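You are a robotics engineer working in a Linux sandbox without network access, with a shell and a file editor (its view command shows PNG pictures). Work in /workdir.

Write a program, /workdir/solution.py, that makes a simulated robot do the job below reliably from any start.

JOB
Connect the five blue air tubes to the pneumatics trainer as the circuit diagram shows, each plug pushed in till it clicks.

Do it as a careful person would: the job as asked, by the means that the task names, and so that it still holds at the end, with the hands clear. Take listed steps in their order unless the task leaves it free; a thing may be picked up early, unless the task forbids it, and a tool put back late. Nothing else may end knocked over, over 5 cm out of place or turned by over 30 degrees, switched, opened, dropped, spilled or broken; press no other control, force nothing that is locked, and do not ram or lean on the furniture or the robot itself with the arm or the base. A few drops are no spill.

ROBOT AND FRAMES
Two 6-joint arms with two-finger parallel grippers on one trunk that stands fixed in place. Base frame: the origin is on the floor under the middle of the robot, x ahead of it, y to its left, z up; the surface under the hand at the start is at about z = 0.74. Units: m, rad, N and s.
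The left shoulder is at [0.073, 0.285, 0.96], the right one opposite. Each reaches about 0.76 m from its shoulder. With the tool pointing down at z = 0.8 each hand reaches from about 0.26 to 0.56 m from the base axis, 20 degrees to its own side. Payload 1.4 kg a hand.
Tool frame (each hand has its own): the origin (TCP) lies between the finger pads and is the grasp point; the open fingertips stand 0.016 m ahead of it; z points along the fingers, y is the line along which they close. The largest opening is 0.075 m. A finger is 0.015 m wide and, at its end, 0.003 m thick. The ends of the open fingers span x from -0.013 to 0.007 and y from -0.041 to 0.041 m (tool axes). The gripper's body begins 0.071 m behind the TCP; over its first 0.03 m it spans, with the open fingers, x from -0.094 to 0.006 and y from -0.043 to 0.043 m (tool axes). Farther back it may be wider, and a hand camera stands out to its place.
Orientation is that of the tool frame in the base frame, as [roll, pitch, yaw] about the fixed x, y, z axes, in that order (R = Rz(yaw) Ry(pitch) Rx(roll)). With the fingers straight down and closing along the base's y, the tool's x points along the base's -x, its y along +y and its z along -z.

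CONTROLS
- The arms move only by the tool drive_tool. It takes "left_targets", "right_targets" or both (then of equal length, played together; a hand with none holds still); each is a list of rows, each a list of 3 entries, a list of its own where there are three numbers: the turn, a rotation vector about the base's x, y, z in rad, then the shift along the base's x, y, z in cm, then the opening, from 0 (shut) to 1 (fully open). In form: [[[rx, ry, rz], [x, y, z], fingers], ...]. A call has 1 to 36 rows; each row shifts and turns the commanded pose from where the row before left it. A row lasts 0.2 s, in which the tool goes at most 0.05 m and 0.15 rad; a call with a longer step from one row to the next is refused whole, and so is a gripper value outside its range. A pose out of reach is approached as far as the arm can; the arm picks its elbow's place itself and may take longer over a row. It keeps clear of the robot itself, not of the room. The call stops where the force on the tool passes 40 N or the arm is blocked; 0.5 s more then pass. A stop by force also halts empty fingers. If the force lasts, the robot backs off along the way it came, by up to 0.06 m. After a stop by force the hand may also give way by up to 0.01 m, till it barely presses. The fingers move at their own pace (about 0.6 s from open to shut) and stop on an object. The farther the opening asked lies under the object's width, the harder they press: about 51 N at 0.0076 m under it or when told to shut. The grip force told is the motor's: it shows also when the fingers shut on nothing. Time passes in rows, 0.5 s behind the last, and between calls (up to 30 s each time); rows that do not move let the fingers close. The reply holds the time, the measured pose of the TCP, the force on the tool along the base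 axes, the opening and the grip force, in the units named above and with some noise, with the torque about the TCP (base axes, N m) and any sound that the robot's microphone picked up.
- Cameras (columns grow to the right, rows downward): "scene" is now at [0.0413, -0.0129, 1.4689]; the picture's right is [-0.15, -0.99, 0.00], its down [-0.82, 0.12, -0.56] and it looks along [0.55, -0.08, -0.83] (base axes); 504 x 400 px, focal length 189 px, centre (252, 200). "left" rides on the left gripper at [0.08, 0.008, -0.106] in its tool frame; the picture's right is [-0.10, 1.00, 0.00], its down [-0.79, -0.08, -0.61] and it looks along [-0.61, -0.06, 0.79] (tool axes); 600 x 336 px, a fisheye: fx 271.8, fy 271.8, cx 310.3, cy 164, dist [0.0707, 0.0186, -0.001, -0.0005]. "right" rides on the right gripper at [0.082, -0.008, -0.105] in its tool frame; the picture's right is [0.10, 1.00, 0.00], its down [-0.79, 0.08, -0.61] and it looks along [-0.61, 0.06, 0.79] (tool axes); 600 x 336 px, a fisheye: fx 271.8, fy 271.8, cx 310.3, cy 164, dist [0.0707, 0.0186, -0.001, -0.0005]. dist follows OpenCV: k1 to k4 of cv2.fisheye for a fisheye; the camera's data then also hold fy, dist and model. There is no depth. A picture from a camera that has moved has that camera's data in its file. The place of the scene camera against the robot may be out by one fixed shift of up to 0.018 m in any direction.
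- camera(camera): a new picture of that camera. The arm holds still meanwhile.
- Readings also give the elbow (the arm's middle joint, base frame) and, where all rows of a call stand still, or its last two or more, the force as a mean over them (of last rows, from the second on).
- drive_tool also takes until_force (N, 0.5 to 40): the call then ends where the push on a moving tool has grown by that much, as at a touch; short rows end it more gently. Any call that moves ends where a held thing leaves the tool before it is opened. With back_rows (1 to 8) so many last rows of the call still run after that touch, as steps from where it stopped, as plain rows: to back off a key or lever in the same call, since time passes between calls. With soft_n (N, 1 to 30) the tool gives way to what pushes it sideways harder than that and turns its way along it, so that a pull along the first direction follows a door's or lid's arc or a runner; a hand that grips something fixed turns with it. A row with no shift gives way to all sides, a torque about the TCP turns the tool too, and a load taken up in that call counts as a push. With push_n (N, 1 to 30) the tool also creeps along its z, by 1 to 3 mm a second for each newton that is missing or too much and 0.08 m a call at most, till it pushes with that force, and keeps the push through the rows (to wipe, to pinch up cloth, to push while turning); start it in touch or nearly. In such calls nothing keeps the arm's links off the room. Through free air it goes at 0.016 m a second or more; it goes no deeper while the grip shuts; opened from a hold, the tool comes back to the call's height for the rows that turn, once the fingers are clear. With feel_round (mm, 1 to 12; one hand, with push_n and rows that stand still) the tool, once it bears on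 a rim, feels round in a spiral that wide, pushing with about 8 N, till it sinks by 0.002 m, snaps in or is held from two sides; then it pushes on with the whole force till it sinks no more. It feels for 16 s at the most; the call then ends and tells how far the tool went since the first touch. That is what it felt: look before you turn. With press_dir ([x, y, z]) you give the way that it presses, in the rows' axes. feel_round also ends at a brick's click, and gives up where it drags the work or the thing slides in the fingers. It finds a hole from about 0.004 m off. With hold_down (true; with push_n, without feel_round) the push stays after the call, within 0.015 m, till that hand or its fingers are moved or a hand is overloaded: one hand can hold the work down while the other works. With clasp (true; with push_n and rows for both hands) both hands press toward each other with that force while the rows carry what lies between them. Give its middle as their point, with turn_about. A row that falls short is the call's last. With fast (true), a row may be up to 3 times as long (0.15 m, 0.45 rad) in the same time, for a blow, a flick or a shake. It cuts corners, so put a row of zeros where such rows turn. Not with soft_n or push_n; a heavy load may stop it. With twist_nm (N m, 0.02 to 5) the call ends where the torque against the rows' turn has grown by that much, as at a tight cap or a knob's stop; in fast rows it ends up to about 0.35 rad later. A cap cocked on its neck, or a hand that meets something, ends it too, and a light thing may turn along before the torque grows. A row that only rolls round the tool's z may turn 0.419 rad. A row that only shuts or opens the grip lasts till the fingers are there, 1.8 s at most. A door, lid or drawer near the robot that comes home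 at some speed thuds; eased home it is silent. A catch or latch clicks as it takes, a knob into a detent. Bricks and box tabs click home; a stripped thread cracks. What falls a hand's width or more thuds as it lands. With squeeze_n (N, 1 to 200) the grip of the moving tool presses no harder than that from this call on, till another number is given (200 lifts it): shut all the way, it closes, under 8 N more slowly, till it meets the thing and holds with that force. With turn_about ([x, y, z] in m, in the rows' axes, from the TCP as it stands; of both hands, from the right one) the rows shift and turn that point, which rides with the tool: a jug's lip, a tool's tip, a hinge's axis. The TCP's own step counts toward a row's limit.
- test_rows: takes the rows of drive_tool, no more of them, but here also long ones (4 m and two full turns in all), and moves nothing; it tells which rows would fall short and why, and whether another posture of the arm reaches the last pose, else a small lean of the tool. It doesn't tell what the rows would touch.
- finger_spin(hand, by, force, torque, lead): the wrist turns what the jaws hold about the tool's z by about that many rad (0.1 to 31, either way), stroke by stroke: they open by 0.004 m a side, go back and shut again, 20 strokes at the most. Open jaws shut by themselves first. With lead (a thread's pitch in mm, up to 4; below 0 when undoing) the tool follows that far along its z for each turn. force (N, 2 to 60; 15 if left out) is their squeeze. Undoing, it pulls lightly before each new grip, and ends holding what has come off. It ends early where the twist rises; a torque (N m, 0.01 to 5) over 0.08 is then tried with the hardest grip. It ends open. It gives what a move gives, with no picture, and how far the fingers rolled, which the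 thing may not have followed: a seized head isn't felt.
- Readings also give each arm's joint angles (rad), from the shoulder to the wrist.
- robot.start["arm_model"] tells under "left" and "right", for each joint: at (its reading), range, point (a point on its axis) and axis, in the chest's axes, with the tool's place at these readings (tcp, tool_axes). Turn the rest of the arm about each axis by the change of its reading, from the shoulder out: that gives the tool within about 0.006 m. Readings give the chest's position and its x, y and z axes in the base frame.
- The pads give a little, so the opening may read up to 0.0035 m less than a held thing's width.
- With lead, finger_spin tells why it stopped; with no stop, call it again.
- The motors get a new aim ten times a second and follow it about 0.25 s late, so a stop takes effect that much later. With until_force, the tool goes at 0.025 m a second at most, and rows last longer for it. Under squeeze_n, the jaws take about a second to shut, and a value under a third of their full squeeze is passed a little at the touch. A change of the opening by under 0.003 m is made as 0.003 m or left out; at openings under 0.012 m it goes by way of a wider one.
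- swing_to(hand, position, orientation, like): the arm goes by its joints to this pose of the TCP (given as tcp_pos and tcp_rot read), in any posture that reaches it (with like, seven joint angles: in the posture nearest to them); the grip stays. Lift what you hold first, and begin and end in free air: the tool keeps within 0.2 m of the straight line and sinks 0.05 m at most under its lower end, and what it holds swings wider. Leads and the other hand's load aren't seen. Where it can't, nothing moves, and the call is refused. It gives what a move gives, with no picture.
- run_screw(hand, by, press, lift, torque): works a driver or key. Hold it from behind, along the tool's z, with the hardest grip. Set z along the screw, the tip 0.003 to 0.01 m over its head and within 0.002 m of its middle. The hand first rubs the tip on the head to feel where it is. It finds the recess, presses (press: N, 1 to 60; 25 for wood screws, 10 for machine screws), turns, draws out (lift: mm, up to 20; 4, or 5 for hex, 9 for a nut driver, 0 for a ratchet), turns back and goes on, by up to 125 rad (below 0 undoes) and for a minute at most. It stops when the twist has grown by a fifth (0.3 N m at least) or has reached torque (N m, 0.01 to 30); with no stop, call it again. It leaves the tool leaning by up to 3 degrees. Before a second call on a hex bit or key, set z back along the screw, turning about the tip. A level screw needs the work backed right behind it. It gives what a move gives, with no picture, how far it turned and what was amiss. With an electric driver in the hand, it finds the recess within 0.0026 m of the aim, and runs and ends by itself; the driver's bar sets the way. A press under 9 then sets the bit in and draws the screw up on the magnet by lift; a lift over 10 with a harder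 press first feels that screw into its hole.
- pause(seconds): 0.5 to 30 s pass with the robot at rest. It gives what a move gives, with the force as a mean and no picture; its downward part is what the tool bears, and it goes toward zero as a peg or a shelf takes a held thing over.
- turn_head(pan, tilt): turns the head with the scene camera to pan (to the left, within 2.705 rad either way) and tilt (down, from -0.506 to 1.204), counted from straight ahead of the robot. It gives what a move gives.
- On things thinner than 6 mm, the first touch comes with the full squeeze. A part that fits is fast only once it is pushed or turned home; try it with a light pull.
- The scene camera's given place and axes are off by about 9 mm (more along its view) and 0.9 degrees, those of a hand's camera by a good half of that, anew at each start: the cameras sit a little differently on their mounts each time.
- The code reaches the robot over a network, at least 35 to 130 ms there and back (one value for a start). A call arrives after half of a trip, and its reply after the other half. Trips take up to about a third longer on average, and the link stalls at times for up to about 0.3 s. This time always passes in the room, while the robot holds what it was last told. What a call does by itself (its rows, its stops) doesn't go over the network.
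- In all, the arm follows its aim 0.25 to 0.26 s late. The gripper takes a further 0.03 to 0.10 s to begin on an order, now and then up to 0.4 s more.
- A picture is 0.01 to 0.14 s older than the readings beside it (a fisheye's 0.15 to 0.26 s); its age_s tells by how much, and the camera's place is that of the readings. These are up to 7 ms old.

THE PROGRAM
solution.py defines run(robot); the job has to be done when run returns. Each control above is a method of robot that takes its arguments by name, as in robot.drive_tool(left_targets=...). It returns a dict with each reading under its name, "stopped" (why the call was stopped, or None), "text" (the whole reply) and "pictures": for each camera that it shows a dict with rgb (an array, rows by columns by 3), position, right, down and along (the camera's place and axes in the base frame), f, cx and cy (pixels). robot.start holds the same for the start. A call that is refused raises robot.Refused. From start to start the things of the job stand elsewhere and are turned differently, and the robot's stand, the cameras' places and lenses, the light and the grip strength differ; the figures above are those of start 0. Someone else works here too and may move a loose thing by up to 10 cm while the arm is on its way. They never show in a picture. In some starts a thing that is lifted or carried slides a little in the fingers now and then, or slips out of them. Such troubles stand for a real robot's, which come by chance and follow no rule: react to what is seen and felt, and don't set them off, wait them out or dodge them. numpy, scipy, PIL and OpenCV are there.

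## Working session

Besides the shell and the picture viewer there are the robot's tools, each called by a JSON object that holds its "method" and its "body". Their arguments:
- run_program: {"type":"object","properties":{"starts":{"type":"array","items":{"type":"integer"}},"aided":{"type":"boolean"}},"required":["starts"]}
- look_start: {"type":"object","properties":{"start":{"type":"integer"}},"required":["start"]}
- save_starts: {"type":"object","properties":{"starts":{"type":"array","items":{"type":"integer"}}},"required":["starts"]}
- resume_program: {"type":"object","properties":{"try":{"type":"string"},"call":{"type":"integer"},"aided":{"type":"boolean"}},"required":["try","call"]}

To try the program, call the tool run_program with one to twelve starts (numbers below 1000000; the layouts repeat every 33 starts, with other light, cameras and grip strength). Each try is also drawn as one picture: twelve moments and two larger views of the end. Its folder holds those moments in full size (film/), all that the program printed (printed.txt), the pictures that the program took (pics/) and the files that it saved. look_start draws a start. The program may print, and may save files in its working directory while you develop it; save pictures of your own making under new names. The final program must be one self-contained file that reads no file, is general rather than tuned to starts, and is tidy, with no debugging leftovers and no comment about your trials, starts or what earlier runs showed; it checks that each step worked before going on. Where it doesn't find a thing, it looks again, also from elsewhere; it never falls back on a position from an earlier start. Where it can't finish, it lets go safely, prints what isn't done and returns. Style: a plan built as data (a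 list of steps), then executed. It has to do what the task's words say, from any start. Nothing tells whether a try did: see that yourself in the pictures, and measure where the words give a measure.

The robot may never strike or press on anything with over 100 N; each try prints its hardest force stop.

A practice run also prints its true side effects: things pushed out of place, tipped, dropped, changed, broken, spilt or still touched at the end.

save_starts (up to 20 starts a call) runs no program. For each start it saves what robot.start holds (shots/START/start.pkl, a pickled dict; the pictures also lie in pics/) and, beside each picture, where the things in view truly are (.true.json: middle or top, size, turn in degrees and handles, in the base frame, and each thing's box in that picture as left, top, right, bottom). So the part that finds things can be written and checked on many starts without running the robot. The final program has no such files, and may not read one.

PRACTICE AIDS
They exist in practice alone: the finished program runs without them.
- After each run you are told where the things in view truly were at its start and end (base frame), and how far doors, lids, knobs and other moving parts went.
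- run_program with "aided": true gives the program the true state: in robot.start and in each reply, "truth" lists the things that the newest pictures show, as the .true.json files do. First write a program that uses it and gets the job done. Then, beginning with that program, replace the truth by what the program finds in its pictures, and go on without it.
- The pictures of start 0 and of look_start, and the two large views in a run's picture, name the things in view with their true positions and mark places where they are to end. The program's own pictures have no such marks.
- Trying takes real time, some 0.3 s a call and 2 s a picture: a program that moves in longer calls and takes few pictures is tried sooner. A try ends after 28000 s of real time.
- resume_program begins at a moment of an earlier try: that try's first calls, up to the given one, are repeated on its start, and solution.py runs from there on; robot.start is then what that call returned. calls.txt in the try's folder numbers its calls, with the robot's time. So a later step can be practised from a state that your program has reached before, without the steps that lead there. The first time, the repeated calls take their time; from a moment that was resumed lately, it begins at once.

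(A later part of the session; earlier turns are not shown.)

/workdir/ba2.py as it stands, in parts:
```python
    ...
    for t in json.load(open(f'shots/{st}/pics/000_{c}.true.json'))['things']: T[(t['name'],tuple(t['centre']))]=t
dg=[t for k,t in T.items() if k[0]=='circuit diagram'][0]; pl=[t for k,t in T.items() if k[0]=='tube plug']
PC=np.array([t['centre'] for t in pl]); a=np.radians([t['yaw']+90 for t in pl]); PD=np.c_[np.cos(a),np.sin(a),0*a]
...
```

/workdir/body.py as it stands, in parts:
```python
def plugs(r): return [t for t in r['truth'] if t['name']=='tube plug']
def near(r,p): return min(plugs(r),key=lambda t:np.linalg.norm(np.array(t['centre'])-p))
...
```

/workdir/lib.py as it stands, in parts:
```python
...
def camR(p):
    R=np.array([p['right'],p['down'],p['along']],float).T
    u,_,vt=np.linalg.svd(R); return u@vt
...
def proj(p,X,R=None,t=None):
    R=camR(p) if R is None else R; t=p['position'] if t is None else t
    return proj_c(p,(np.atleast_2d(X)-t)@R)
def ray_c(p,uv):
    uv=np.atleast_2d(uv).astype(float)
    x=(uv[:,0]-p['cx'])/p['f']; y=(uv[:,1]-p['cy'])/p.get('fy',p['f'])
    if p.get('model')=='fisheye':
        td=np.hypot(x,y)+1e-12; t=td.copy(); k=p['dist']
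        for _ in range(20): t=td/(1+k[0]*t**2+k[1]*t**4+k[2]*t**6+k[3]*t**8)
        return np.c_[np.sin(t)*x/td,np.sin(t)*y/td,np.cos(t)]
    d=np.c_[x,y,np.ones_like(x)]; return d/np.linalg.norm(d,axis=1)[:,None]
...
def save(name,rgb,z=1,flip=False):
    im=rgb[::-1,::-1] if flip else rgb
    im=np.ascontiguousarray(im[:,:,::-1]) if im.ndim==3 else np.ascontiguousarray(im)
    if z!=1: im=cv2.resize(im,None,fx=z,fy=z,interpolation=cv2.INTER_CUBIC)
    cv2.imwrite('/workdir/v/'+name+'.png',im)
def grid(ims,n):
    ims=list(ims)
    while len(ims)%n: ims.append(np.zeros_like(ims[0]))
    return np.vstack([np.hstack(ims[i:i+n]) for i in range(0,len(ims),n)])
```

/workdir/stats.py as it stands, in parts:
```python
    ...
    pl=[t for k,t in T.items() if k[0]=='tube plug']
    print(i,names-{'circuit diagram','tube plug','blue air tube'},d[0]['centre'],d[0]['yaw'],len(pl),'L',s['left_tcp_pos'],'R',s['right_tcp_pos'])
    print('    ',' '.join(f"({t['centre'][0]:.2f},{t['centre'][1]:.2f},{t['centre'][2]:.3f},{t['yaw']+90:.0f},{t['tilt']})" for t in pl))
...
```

View /workdir/v/a.png

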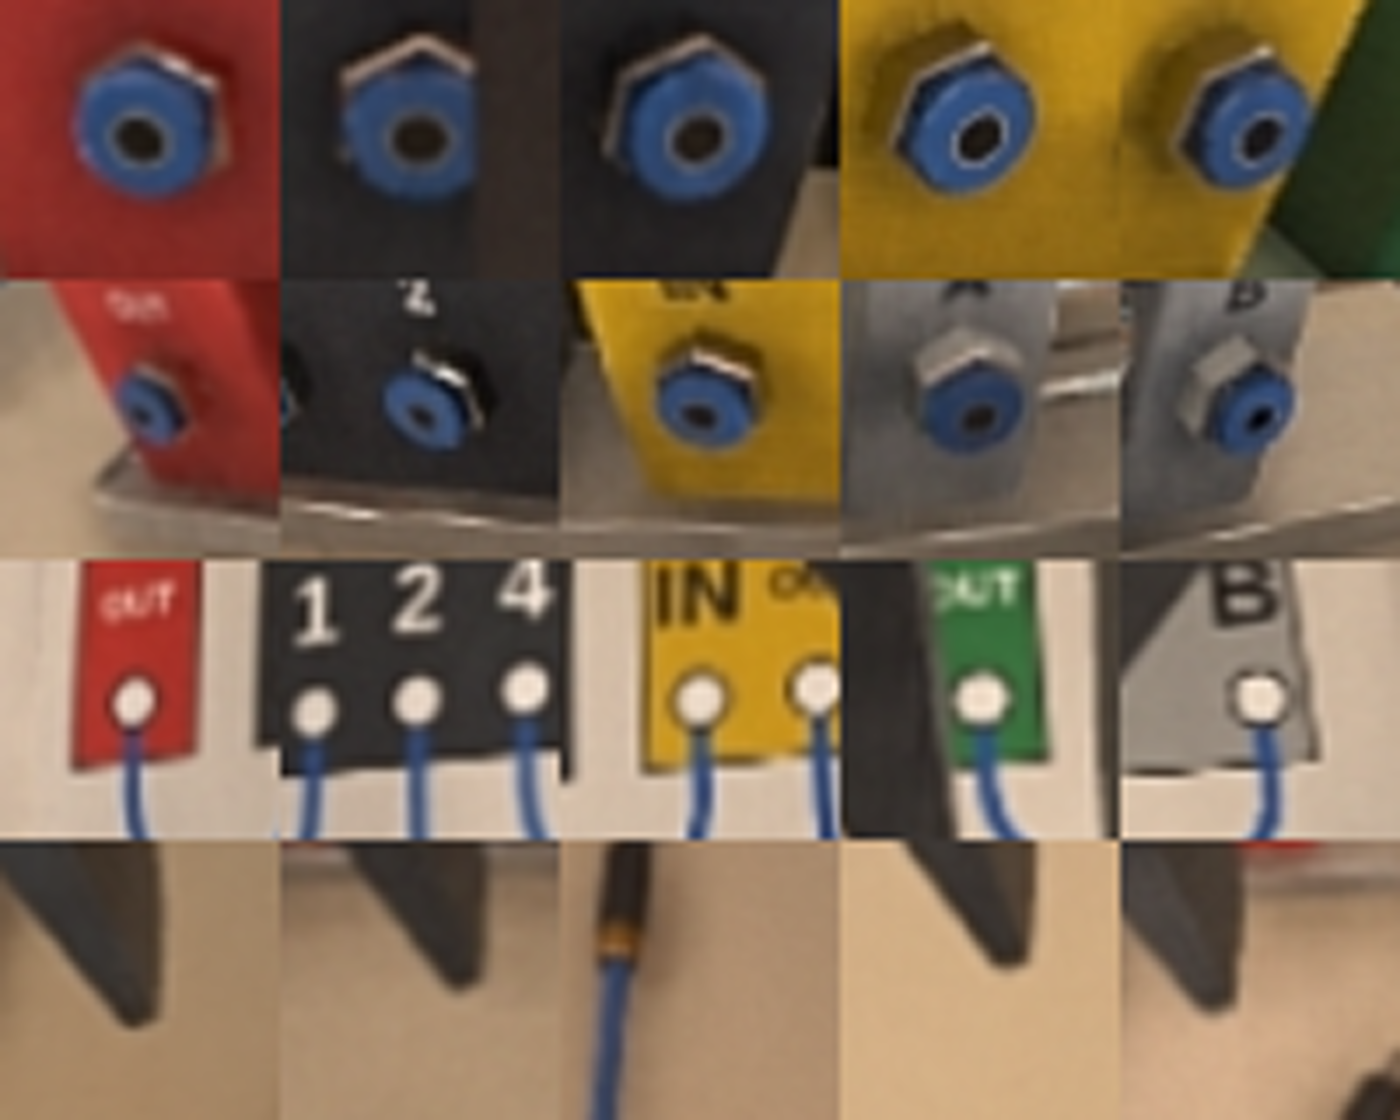

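```bash
cd /workdir; cat > t6.py <<'E'
from lib import *
np.set_printoptions(suppress=True,linewidth=170,precision=4)
def tipfind(grey,u0,side):
    # raw image: tip points up; side=+1 for the finger on the picture's right
    Z=4
    pts=np.array([[-2.2,0],[2.2,0]])
    poly=np.array([[-4.2*side,20],[-3.4*side,7],[-1.8*side,0],[1.8*side,0],[15.0*side,20]])
    k=np.zeros((41*Z,41*Z),np.uint8); cv2.fillPoly(k,[np.round((poly+20.5)*Z-0.5).astype(np.int32)],255)
    k=cv2.resize(k,(41,41),interpolation=cv2.INTER_AREA).astype(np.float32)[12:33,10:31]
    x0,y0=int(u0[0])-45,int(u0[1])-45
    sc=cv2.matchTemplate(-grey[y0-8:y0+90+13,x0-10:x0+90+11],k,cv2.TM_CCOEFF_NORMED)
    j,i=np.unravel_index(sc[1:-1,1:-1].argmax(),(sc.shape[0]-2,sc.shape[1]-2)); j+=1;i+=1
    pk=lambda a,b,c:0.5*(a-c)/(a-2*b+c)
    return np.array([x0+i+pk(*sc[j,i-1:i+2]),y0+j+pk(*sc[j-1:j+2,i])]),sc[j,i]
ims=[]
for h in('left','right'):
  out=[];av=[[],[]]
  for s in range(35):
    S=pickle.load(open(f'shots/{s}/start.pkl','rb')); p=S['pictures'][h]
    Rt=Ro.from_euler('xyz',S[h+'_tcp_rot']).as_matrix(); t=np.array(S[h+'_tcp_pos'])
    g=p['rgb'].astype(np.float32).mean(2); r=[]
    for k,side in enumerate((-1,1)):
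        u=proj(p,t+Rt@[0.003,0.039*side,0.016])[0]; v,sc=tipfind(g,u,side); r.append(np.r_[v,sc,u])
        if sc>0.9: av[k].append(cv2.getRectSubPix(g,(50,50),tuple(v+[0,10])))
    r=np.array(r)
    if r[:,2].min()>0.85:
        d=ray_c(p,r[:,:2])@camR(p).T@Rt; c=Rt.T@(p['position']-t)
        L=0.078/(d[1,1]-d[0,1]); X=c+L*d
        out.append(np.r_[X.ravel(),r[:,2],p['f'],c])
  out=np.array(out); print(h,len(out)); print(out.mean(0));print(out.std(0))
  ims+=[np.median(a,0).astype(np.uint8) for a in av]
save('a',grid(ims,4),7)
E
python3 t6.py
```

```text
left 12
[  0.007   -0.037    0.0131   0.0052   0.041    0.0157   0.9288   0.9399 271.8      0.0796   0.0078  -0.1064]
[0.0037 0.0031 0.0039 0.0036 0.0031 0.0042 0.0232 0.0263 0.     0.0002 0.0002 0.0001]
right 11
[  0.0053  -0.0425   0.0199   0.0064   0.0355   0.0178   0.943    0.9291 271.8      0.0802  -0.0078  -0.1058]
[0.0044 0.004  0.0058 0.0043 0.004  0.0064 0.027  0.0268 0.     0.0011 0.0008 0.0006]
```

View /workdir/v/a.png

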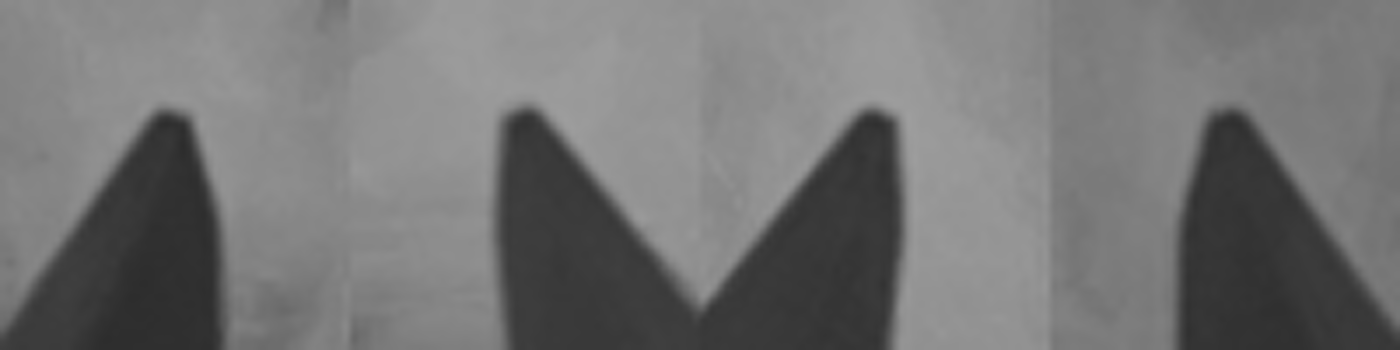

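```bash
cd /workdir
cat > t7.py <<'E'
from lib import *
ims=[]
for s in range(33):
    T={}
    for c in ['scene','left','right']:
        for t in json.load(open(f'shots/{s}/pics/000_{c}.true.json'))['things']: T[(t['name'],tuple(t['centre']))]=t
    im=np.full((230,440,3),255,np.uint8); P=lambda p:(int(220-p[1]*360),int(230-(p[0]-0.08)*360))
    dg=[t for k,t in T.items() if k[0]=='circuit diagram']
    if dg:
        d=dg[0]['centre']; fx=d[0]-0.16
        for u in [0,.080,.125,.170,.2425,.2875,.3575,.4025,.4725,.595]: cv2.circle(im,P([fx,d[1]+0.26-u]),3,(200,0,0),-1)
        cv2.line(im,P([fx-0.3,1]),P([fx-0.3,-1]),(200,200,200))
    cv2.line(im,P([0,0]),P([1,0]),(200,200,200))
    hs=[]
    for k,t in T.items():
        if k[0]=='tube plug':
            a=np.radians(t['yaw']+90); v=np.array([np.cos(a),np.sin(a),0]); c=np.array(t['centre']); hs.append(int((t['yaw']+90+180)%360-180))
            cv2.line(im,P(c-0.021*v),P(c+0.021*v),(0,0,0),3); cv2.circle(im,P(c-0.021*v),3,(255,150,0),-1)
        if k[0]=='blue air tube': cv2.polylines(im,[np.array([P(q) for q in t['corners']])],True,(0,0,255))
    cv2.putText(im,str(s),(3,20),0,0.7,(0,0,0)); im[-1]=0; im[:,-1]=0; ims.append(im); print(s,hs)
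save('a',grid(ims,4))
E
python3 t7.py
```

```text
0 [-4, -4, -26, -27, 2, 2, -10, -10, -17, -17]
1 [3, 3, 8, 8, -2, -2, -11, -11, -6, -6]
2 [-1, 0, 3, 3, 5, 5, 1, 1, -3, -3]
3 [-22, -22, -4, -4, 8, 9, -18, -18, 9, 9]
4 [-24, -24, 20, 20, 21, 25, 176, 130, 32, 32]
5 [2, 2, -6, -6, 15, 15, -3, 18, -31, -25]
6 [-6, -6, -19, -19, -10, -10, 10, 9, -61, -32]
7 [-5, -6, -34, -32, -19, -19, -17, -17, 6, 6]
8 [-23, -23, 6, 16, -27, -29, -33, -33, -3, -3]
9 [14, 16, -11, -11, 26, 26, -22, -22, 23, 23]
10 [-20, -20, 29, 30, 0, 0, -8, -8, -1, -1]
11 [36, 36, 28, 28, 39, 65, 4, 1, 29, 29]
12 [-30, -30, 7, 7, 0, 8, 23, 23, 14, 14]
13 [19, 19, -22, -22, 33, 33, 9, 9, 20, 20]
14 [28, 28, -7, -11, -17, -16, -18, -18, 37, 37]
15 [38, 38, -47, -42, 10, 10, 22, 27, -10, -9]
16 [-14, -14, -31, -31, -4, -4, -24, -24, 18, 18]
17 [30, 27, -49, -42, 11, 11, 27, 27, 5, 5]
18 [6, 6, 2, 3, -29, -34, 22, 7, -3, -3]
19 [31, 43, -22, -46, 13, 7, 44, 56, -51, -52]
20 [-25, -25, 0, 0, 8, 8, -10, -10, -16, -16]
21 [16, 16, -7, -6, -3, -4, -35, -29, 4, 4]
22 [-4, -4, -18, -18, -13, -12, -25, -25, -17, -17]
23 [7, 7, -32, -32, 33, 33, -43, -27, -9, -9]
24 [31, 31, 27, 27, 8, 8, -33, -33, -21, -21]
25 [36, 36, -27, -1, -39, -40, 17, 29, -46, -20]
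26 [-2, -2, 27, 27, 22, 23, -26, -28, -13, -13]
27 [-4, -4, 15, 15, -23, -23, 4, 4, -14, -14]
28 [10, 10, -8, 0, -25, -25, -28, -28, -17, -17]
29 [-2, 13, -22, -20, -37, -37, 40, 40, 16, 16]
30 [-4, -4, 20, 32, -7, -6, -19, -19, 28, 28]
31 [11, 2, 17, 21, -21, -21, -35, -38, 7, 9]
32 [-8, -8, 3, 3, 30, 30, 10, 10, -6, -6]
```

View /workdir/v/a.png

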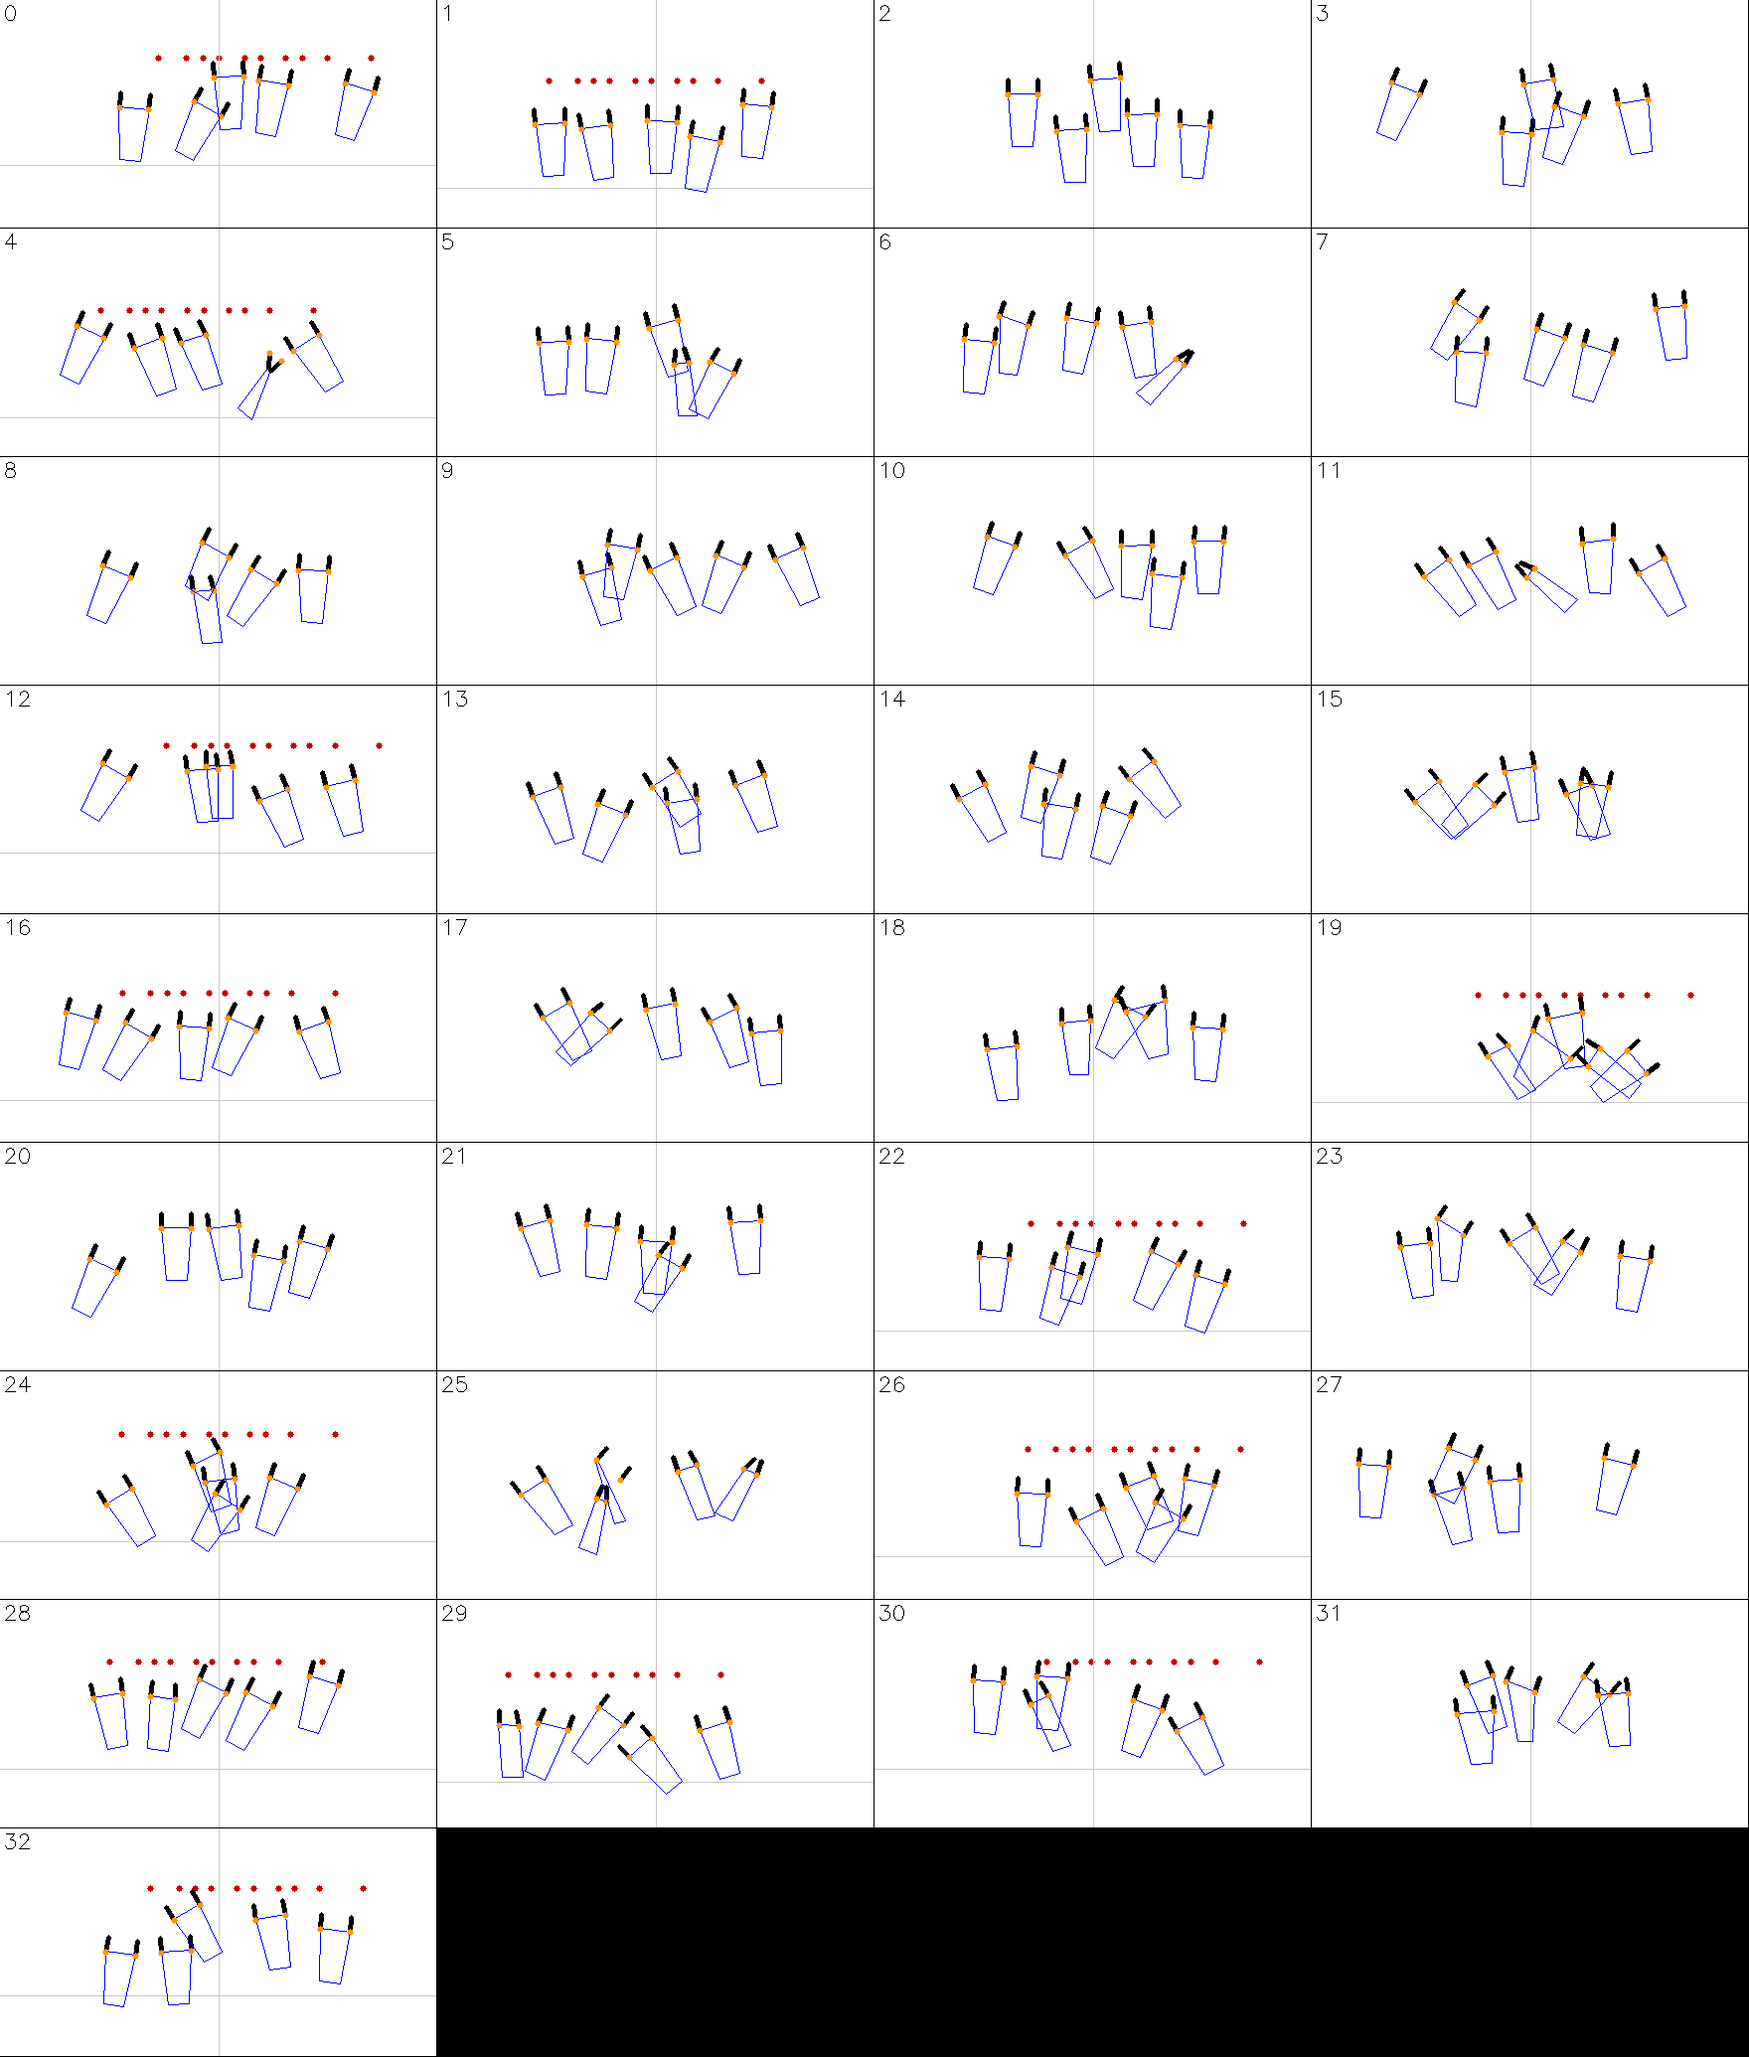

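```bash
cd /workdir; time python3 ba3.py runs/007_start28; python3 ba3.py runs/007_start1; ls runs/014_start7 runs/014_start7/pics; ls runs/013_start1
```

```text
fk err 0.0008584879422202828
tau range [ 0.          3.77674356  4.46910347  0.35122756 -0.38327684 -0.00137411] [ 0.         13.47051646  6.2023934   1.24632374  0.05730317  0.00100175]
mode 0 rms [np.float64(0.91), np.float64(0.66), np.float64(1.41)] [ 0.5352  0.3092  0.0032  0.7807  0.6965  0.0502  0.0193  0.8919  0.6055 -0.005   0.0047 -0.0021]
  off [-0.13  1.53 -0.27  1.38  0.96 -1.66] mnt [ 0.08 -0.05 -0.14] [  1.2   2.6 -18.9] c [ 0.  0.  0.  0. -0.  0.] b [-0. -0.  0.  0.  0. -0.] [ 0. -0. -0.  0. -0. -0.]
  off [ 0.55  0.36  0.29 -0.86  0.31  0.01] mnt [ 0.46 -0.7   0.22] [ 4.9 -1.7  1.4] c [0. 0. 0. 0. 0. 0.] b [0. 0. 0. 0. 0. 0.] [0. 0. 0. 0. 0. 0.]
mode 1 rms [np.float64(0.83), np.float64(0.54), np.float64(1.38)] [ 0.5345  0.3085  0.0021  0.7836  0.6944  0.0494  0.0165  0.8952  0.6037 -0.0056  0.0041  0.0004]
  off [-0.07  0.    0.29  1.31  0.84 -1.22] mnt [ 0.19 -0.24  0.39] [  1.8   1.  -17.3] c [-0.   1.  -0.5  5.4 11.1 -1.5] b [-0.  0.  0. -0.  0. -0.] [ 0. -0. -0.  0. -0. -0.]
  off [ 0.47 -0.23  0.05 -0.85  0.31  0.54] mnt [ 0.52 -0.31 -0.33] [ 3.8 -1.8 -0.6] c [ -0.    0.5   1.1  -1.8 -15.3   0.3] b [0. 0. 0. 0. 0. 0.] [0. 0. 0. 0. 0. 0.]
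mode 2 rms [np.float64(0.78), np.float64(0.52), np.float64(1.4)] [ 0.5338  0.309   0.0025  0.7848  0.6934  0.0499  0.0176  0.8966  0.6025 -0.0062  0.0045  0.0016]
  off [-0.04 -0.27  0.41  0.89  0.93 -1.8 ] mnt [ 0.25  0.06 -0.1 ] [  0.9   1.4 -17.4] c [ 0.   1.3 -1.   6.3 -3.4 -1. ] b [ 0.   -0.18  0.26  0.37  0.11 -2.14] [-0. -0. -0.  0. -0.  0.]
  off [ 0.56 -0.63  0.28 -0.56  0.37  0.21] mnt [ 0.45 -0.56 -0.06] [ 4.9 -2.6  0.8] c [-0.   1.1  0.7  1.5 -8.4  0.2] b [ 0.   -0.43  0.18 -0.23  0.1   0.09] [0. 0. 0. 0. 0. 0.]
mode 3 rms [np.float64(0.81), np.float64(0.55), np.float64(1.3)] [ 0.5394  0.3056 -0.0021  0.7835  0.6979  0.0459  0.0148  0.8954  0.604  -0.0018  0.0014  0.0001]
  off [ 0.06  0.1   0.13  0.52  0.76 -1.14] mnt [ 0.09 -0.2   0.52] [  1.3  -0.4 -17.4] c [ 0.   0.8  0.1  6.   1.7 -1. ] b [ 0.    0.1   0.13  0.51  0.01 -6.  ] [-0.5 -2.7 -1.1  5.  -0.9  0.8]
  off [ 0.07 -0.01  0.02 -0.33  0.39  0.5 ] mnt [ 0.3  -0.25 -0.21] [ 2.4 -0.9  0.7] c [ 0.   0.3  0.6 -1.3 -9.5 -0. ] b [-0.   -0.01  0.02 -0.33  0.09 -0.02] [-1.6  0.8  1.3 -0.2  0.8 -0.2]
fk err 0.000799643074438936
tau range [ 0.          2.12642146  4.26575169  0.31310686 -0.39287366 -0.00129794] [ 0.         12.54543441  6.16412207  1.22448368  0.05799794  0.00110006]
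mode 0 rms [np.float64(0.87), np.float64(0.6), np.float64(1.49)] [ 0.4897  0.3006 -0.005   0.7751  0.6473  0.0346  0.0305  0.8855  0.6033 -0.0032 -0.0037 -0.0048]
  off [ 0.78  1.15  0.56 -2.29  0.81  2.91] mnt [-0.12  0.12 -0.2 ] [ 2.1 -0.  -8.8] c [ 0. -0. -0. -0.  0. -0.] b [ 0.  0. -0. -0. -0. -0.] [-0. -0.  0.  0. -0.  0.]
  off [-0.46  0.91  0.66  0.12  0.66  1.99] mnt [-0.28  0.06  0.27] [ 5.4  1.3 -9.2] c [0. 0. 0. 0. 0. 0.] b [0. 0. 0. 0. 0. 0.] [0. 0. 0. 0. 0. 0.]
mode 1 rms [np.float64(0.7), np.float64(0.54), np.float64(1.51)] [ 0.4876  0.3015 -0.0063  0.7794  0.6434  0.0353  0.029   0.8902  0.6007 -0.0049 -0.0027 -0.0012]
  off [ 0.86 -0.72  1.21 -1.95  0.97  2.71] mnt [ 0.08  0.09 -0.34] [ 2.4 -0.4 -8.4] c [-0.   1.5 -0.4 -0.2  4.4  0.5] b [ 0. -0. -0. -0.  0. -0.] [ 0. -0.  0. -0.  0.  0.]
  off [-0.23 -0.71  0.85  0.37  0.71  2.22] mnt [-0.52  0.02  0.16] [ 6.1 -0.5 -8.1] c [-0.   1.2  0.3  9.4 11.8  0.5] b [0. 0. 0. 0. 0. 0.] [0. 0. 0. 0. 0. 0.]
mode 2 rms [np.float64(0.69), np.float64(0.53), np.float64(1.52)] [ 0.4879  0.3015 -0.0068  0.7794  0.6434  0.0353  0.0282  0.8902  0.6006 -0.0049 -0.0027 -0.0013]
  off [ 0.85 -0.7   1.24 -1.97  0.99  2.73] mnt [ 0.02  0.11 -0.29] [ 2.3 -0.1 -8.2] c [ 0.   1.5 -0.5  1.   1.6  0.5] b [ 0.   -0.04  0.07 -0.06  0.14  0.37] [-0. -0.  0. -0.  0.  0.]
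  off [-0.24 -0.67  0.77  0.33  0.68  2.21] mnt [-0.51  0.01  0.17] [ 6.1 -0.7 -8. ] c [ 0.   1.2  0.4  9.4 14.6  0.4] b [ 0.   -0.04  0.05  0.04 -0.08  0.28] [0. 0. 0. 0. 0. 0.]
mode 3 rms [np.float64(0.6), np.float64(0.48), np.float64(1.08)] [ 0.4911  0.3048 -0.0017  0.7816  0.6477  0.0396  0.0316  0.8935  0.6013 -0.0002  0.0001  0.0004]
  off [ 0.17  0.02  0.49 -1.92  0.93  2.31] mnt [ 0.12  0.17 -0.47] [ 2.1  3.  -7. ] c [ 0.   1.2 -0.3  3.7 -2.9 -0.2] b [ 0.    0.01  0.18 -0.14  0.19 -2.39] [-0.  -9.8 -0.6 -2.9 -0.2 -2.2]
  off [ 0.23 -0.56  0.77  0.31  0.68  2.46] mnt [-0.5   0.07  0.  ] [  6.3  -1.1 -10.2] c [-0.   1.2  0.4  5.8  7.5  0.4] b [-0.   -0.17  0.22  0.05 -0.1   0.28] [ 3.2 -4.9  0.8  9.  -0.6 -0.4]
runs/014_start7:
calls.txt
dead.pkl
film
film.png
pics
printed.txt
solution.py

runs/014_start7/pics:
000_left.json
000_left.png
000_right.json
000_right.png
000_scene.json
000_scene.png
calls.txt
film
film.png
log.pkl
moves.pkl
pics
printed.txt
solution.py
real	0m11.886s
user	0m15.647s
sys	0m0.080s
```

```bash
cd /workdir; cat > t8.py <<'E'
from lib import *
np.set_printoptions(suppress=True,linewidth=170,precision=4)
S=pickle.load(open('shots/1/start.pkl','rb')); h='left'; p=S['pictures'][h]
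Rt=Ro.from_euler('xyz',S[h+'_tcp_rot']).as_matrix(); t=np.array(S[h+'_tcp_pos']); c=Rt.T@(p['position']-t)
for side,ox,pts in((-1,0,[(153,110),(0,335),(190,118),(220,225),(225,349)]),(1,350,[(540,108),(700,315),(503,118),(497,225),(510,349)])):
    u=proj(p,t+Rt@[0.006,0.039*side,0.016])[0]
    uv=(np.array(pts)-[ox,0]+0.5)/7-0.5-[24.5,14.5]+u
    d=ray_c(p,uv)@camR(p).T@Rt
    print(c+d[:3]*((0.006-c[0])/d[:3,0])[:,None]); print(c+d[2:]*((0.0375*side-c[1])/d[2:,1])[:,None])
E
python3 t8.py
```

```text
[[ 0.006  -0.0406  0.0155]
 [ 0.006  -0.0454 -0.0114]
 [ 0.006  -0.0372  0.0138]]
[[ 0.0056 -0.0375  0.0145]
 [-0.0044 -0.0375  0.0142]
 [-0.0115 -0.0375  0.0073]]
[[ 0.006   0.04    0.0153]
 [ 0.006   0.0445 -0.0114]
 [ 0.006   0.037   0.0143]]
[[ 0.0047  0.0375  0.0164]
 [-0.0051  0.0375  0.0164]
 [-0.0121  0.0375  0.0095]]
```

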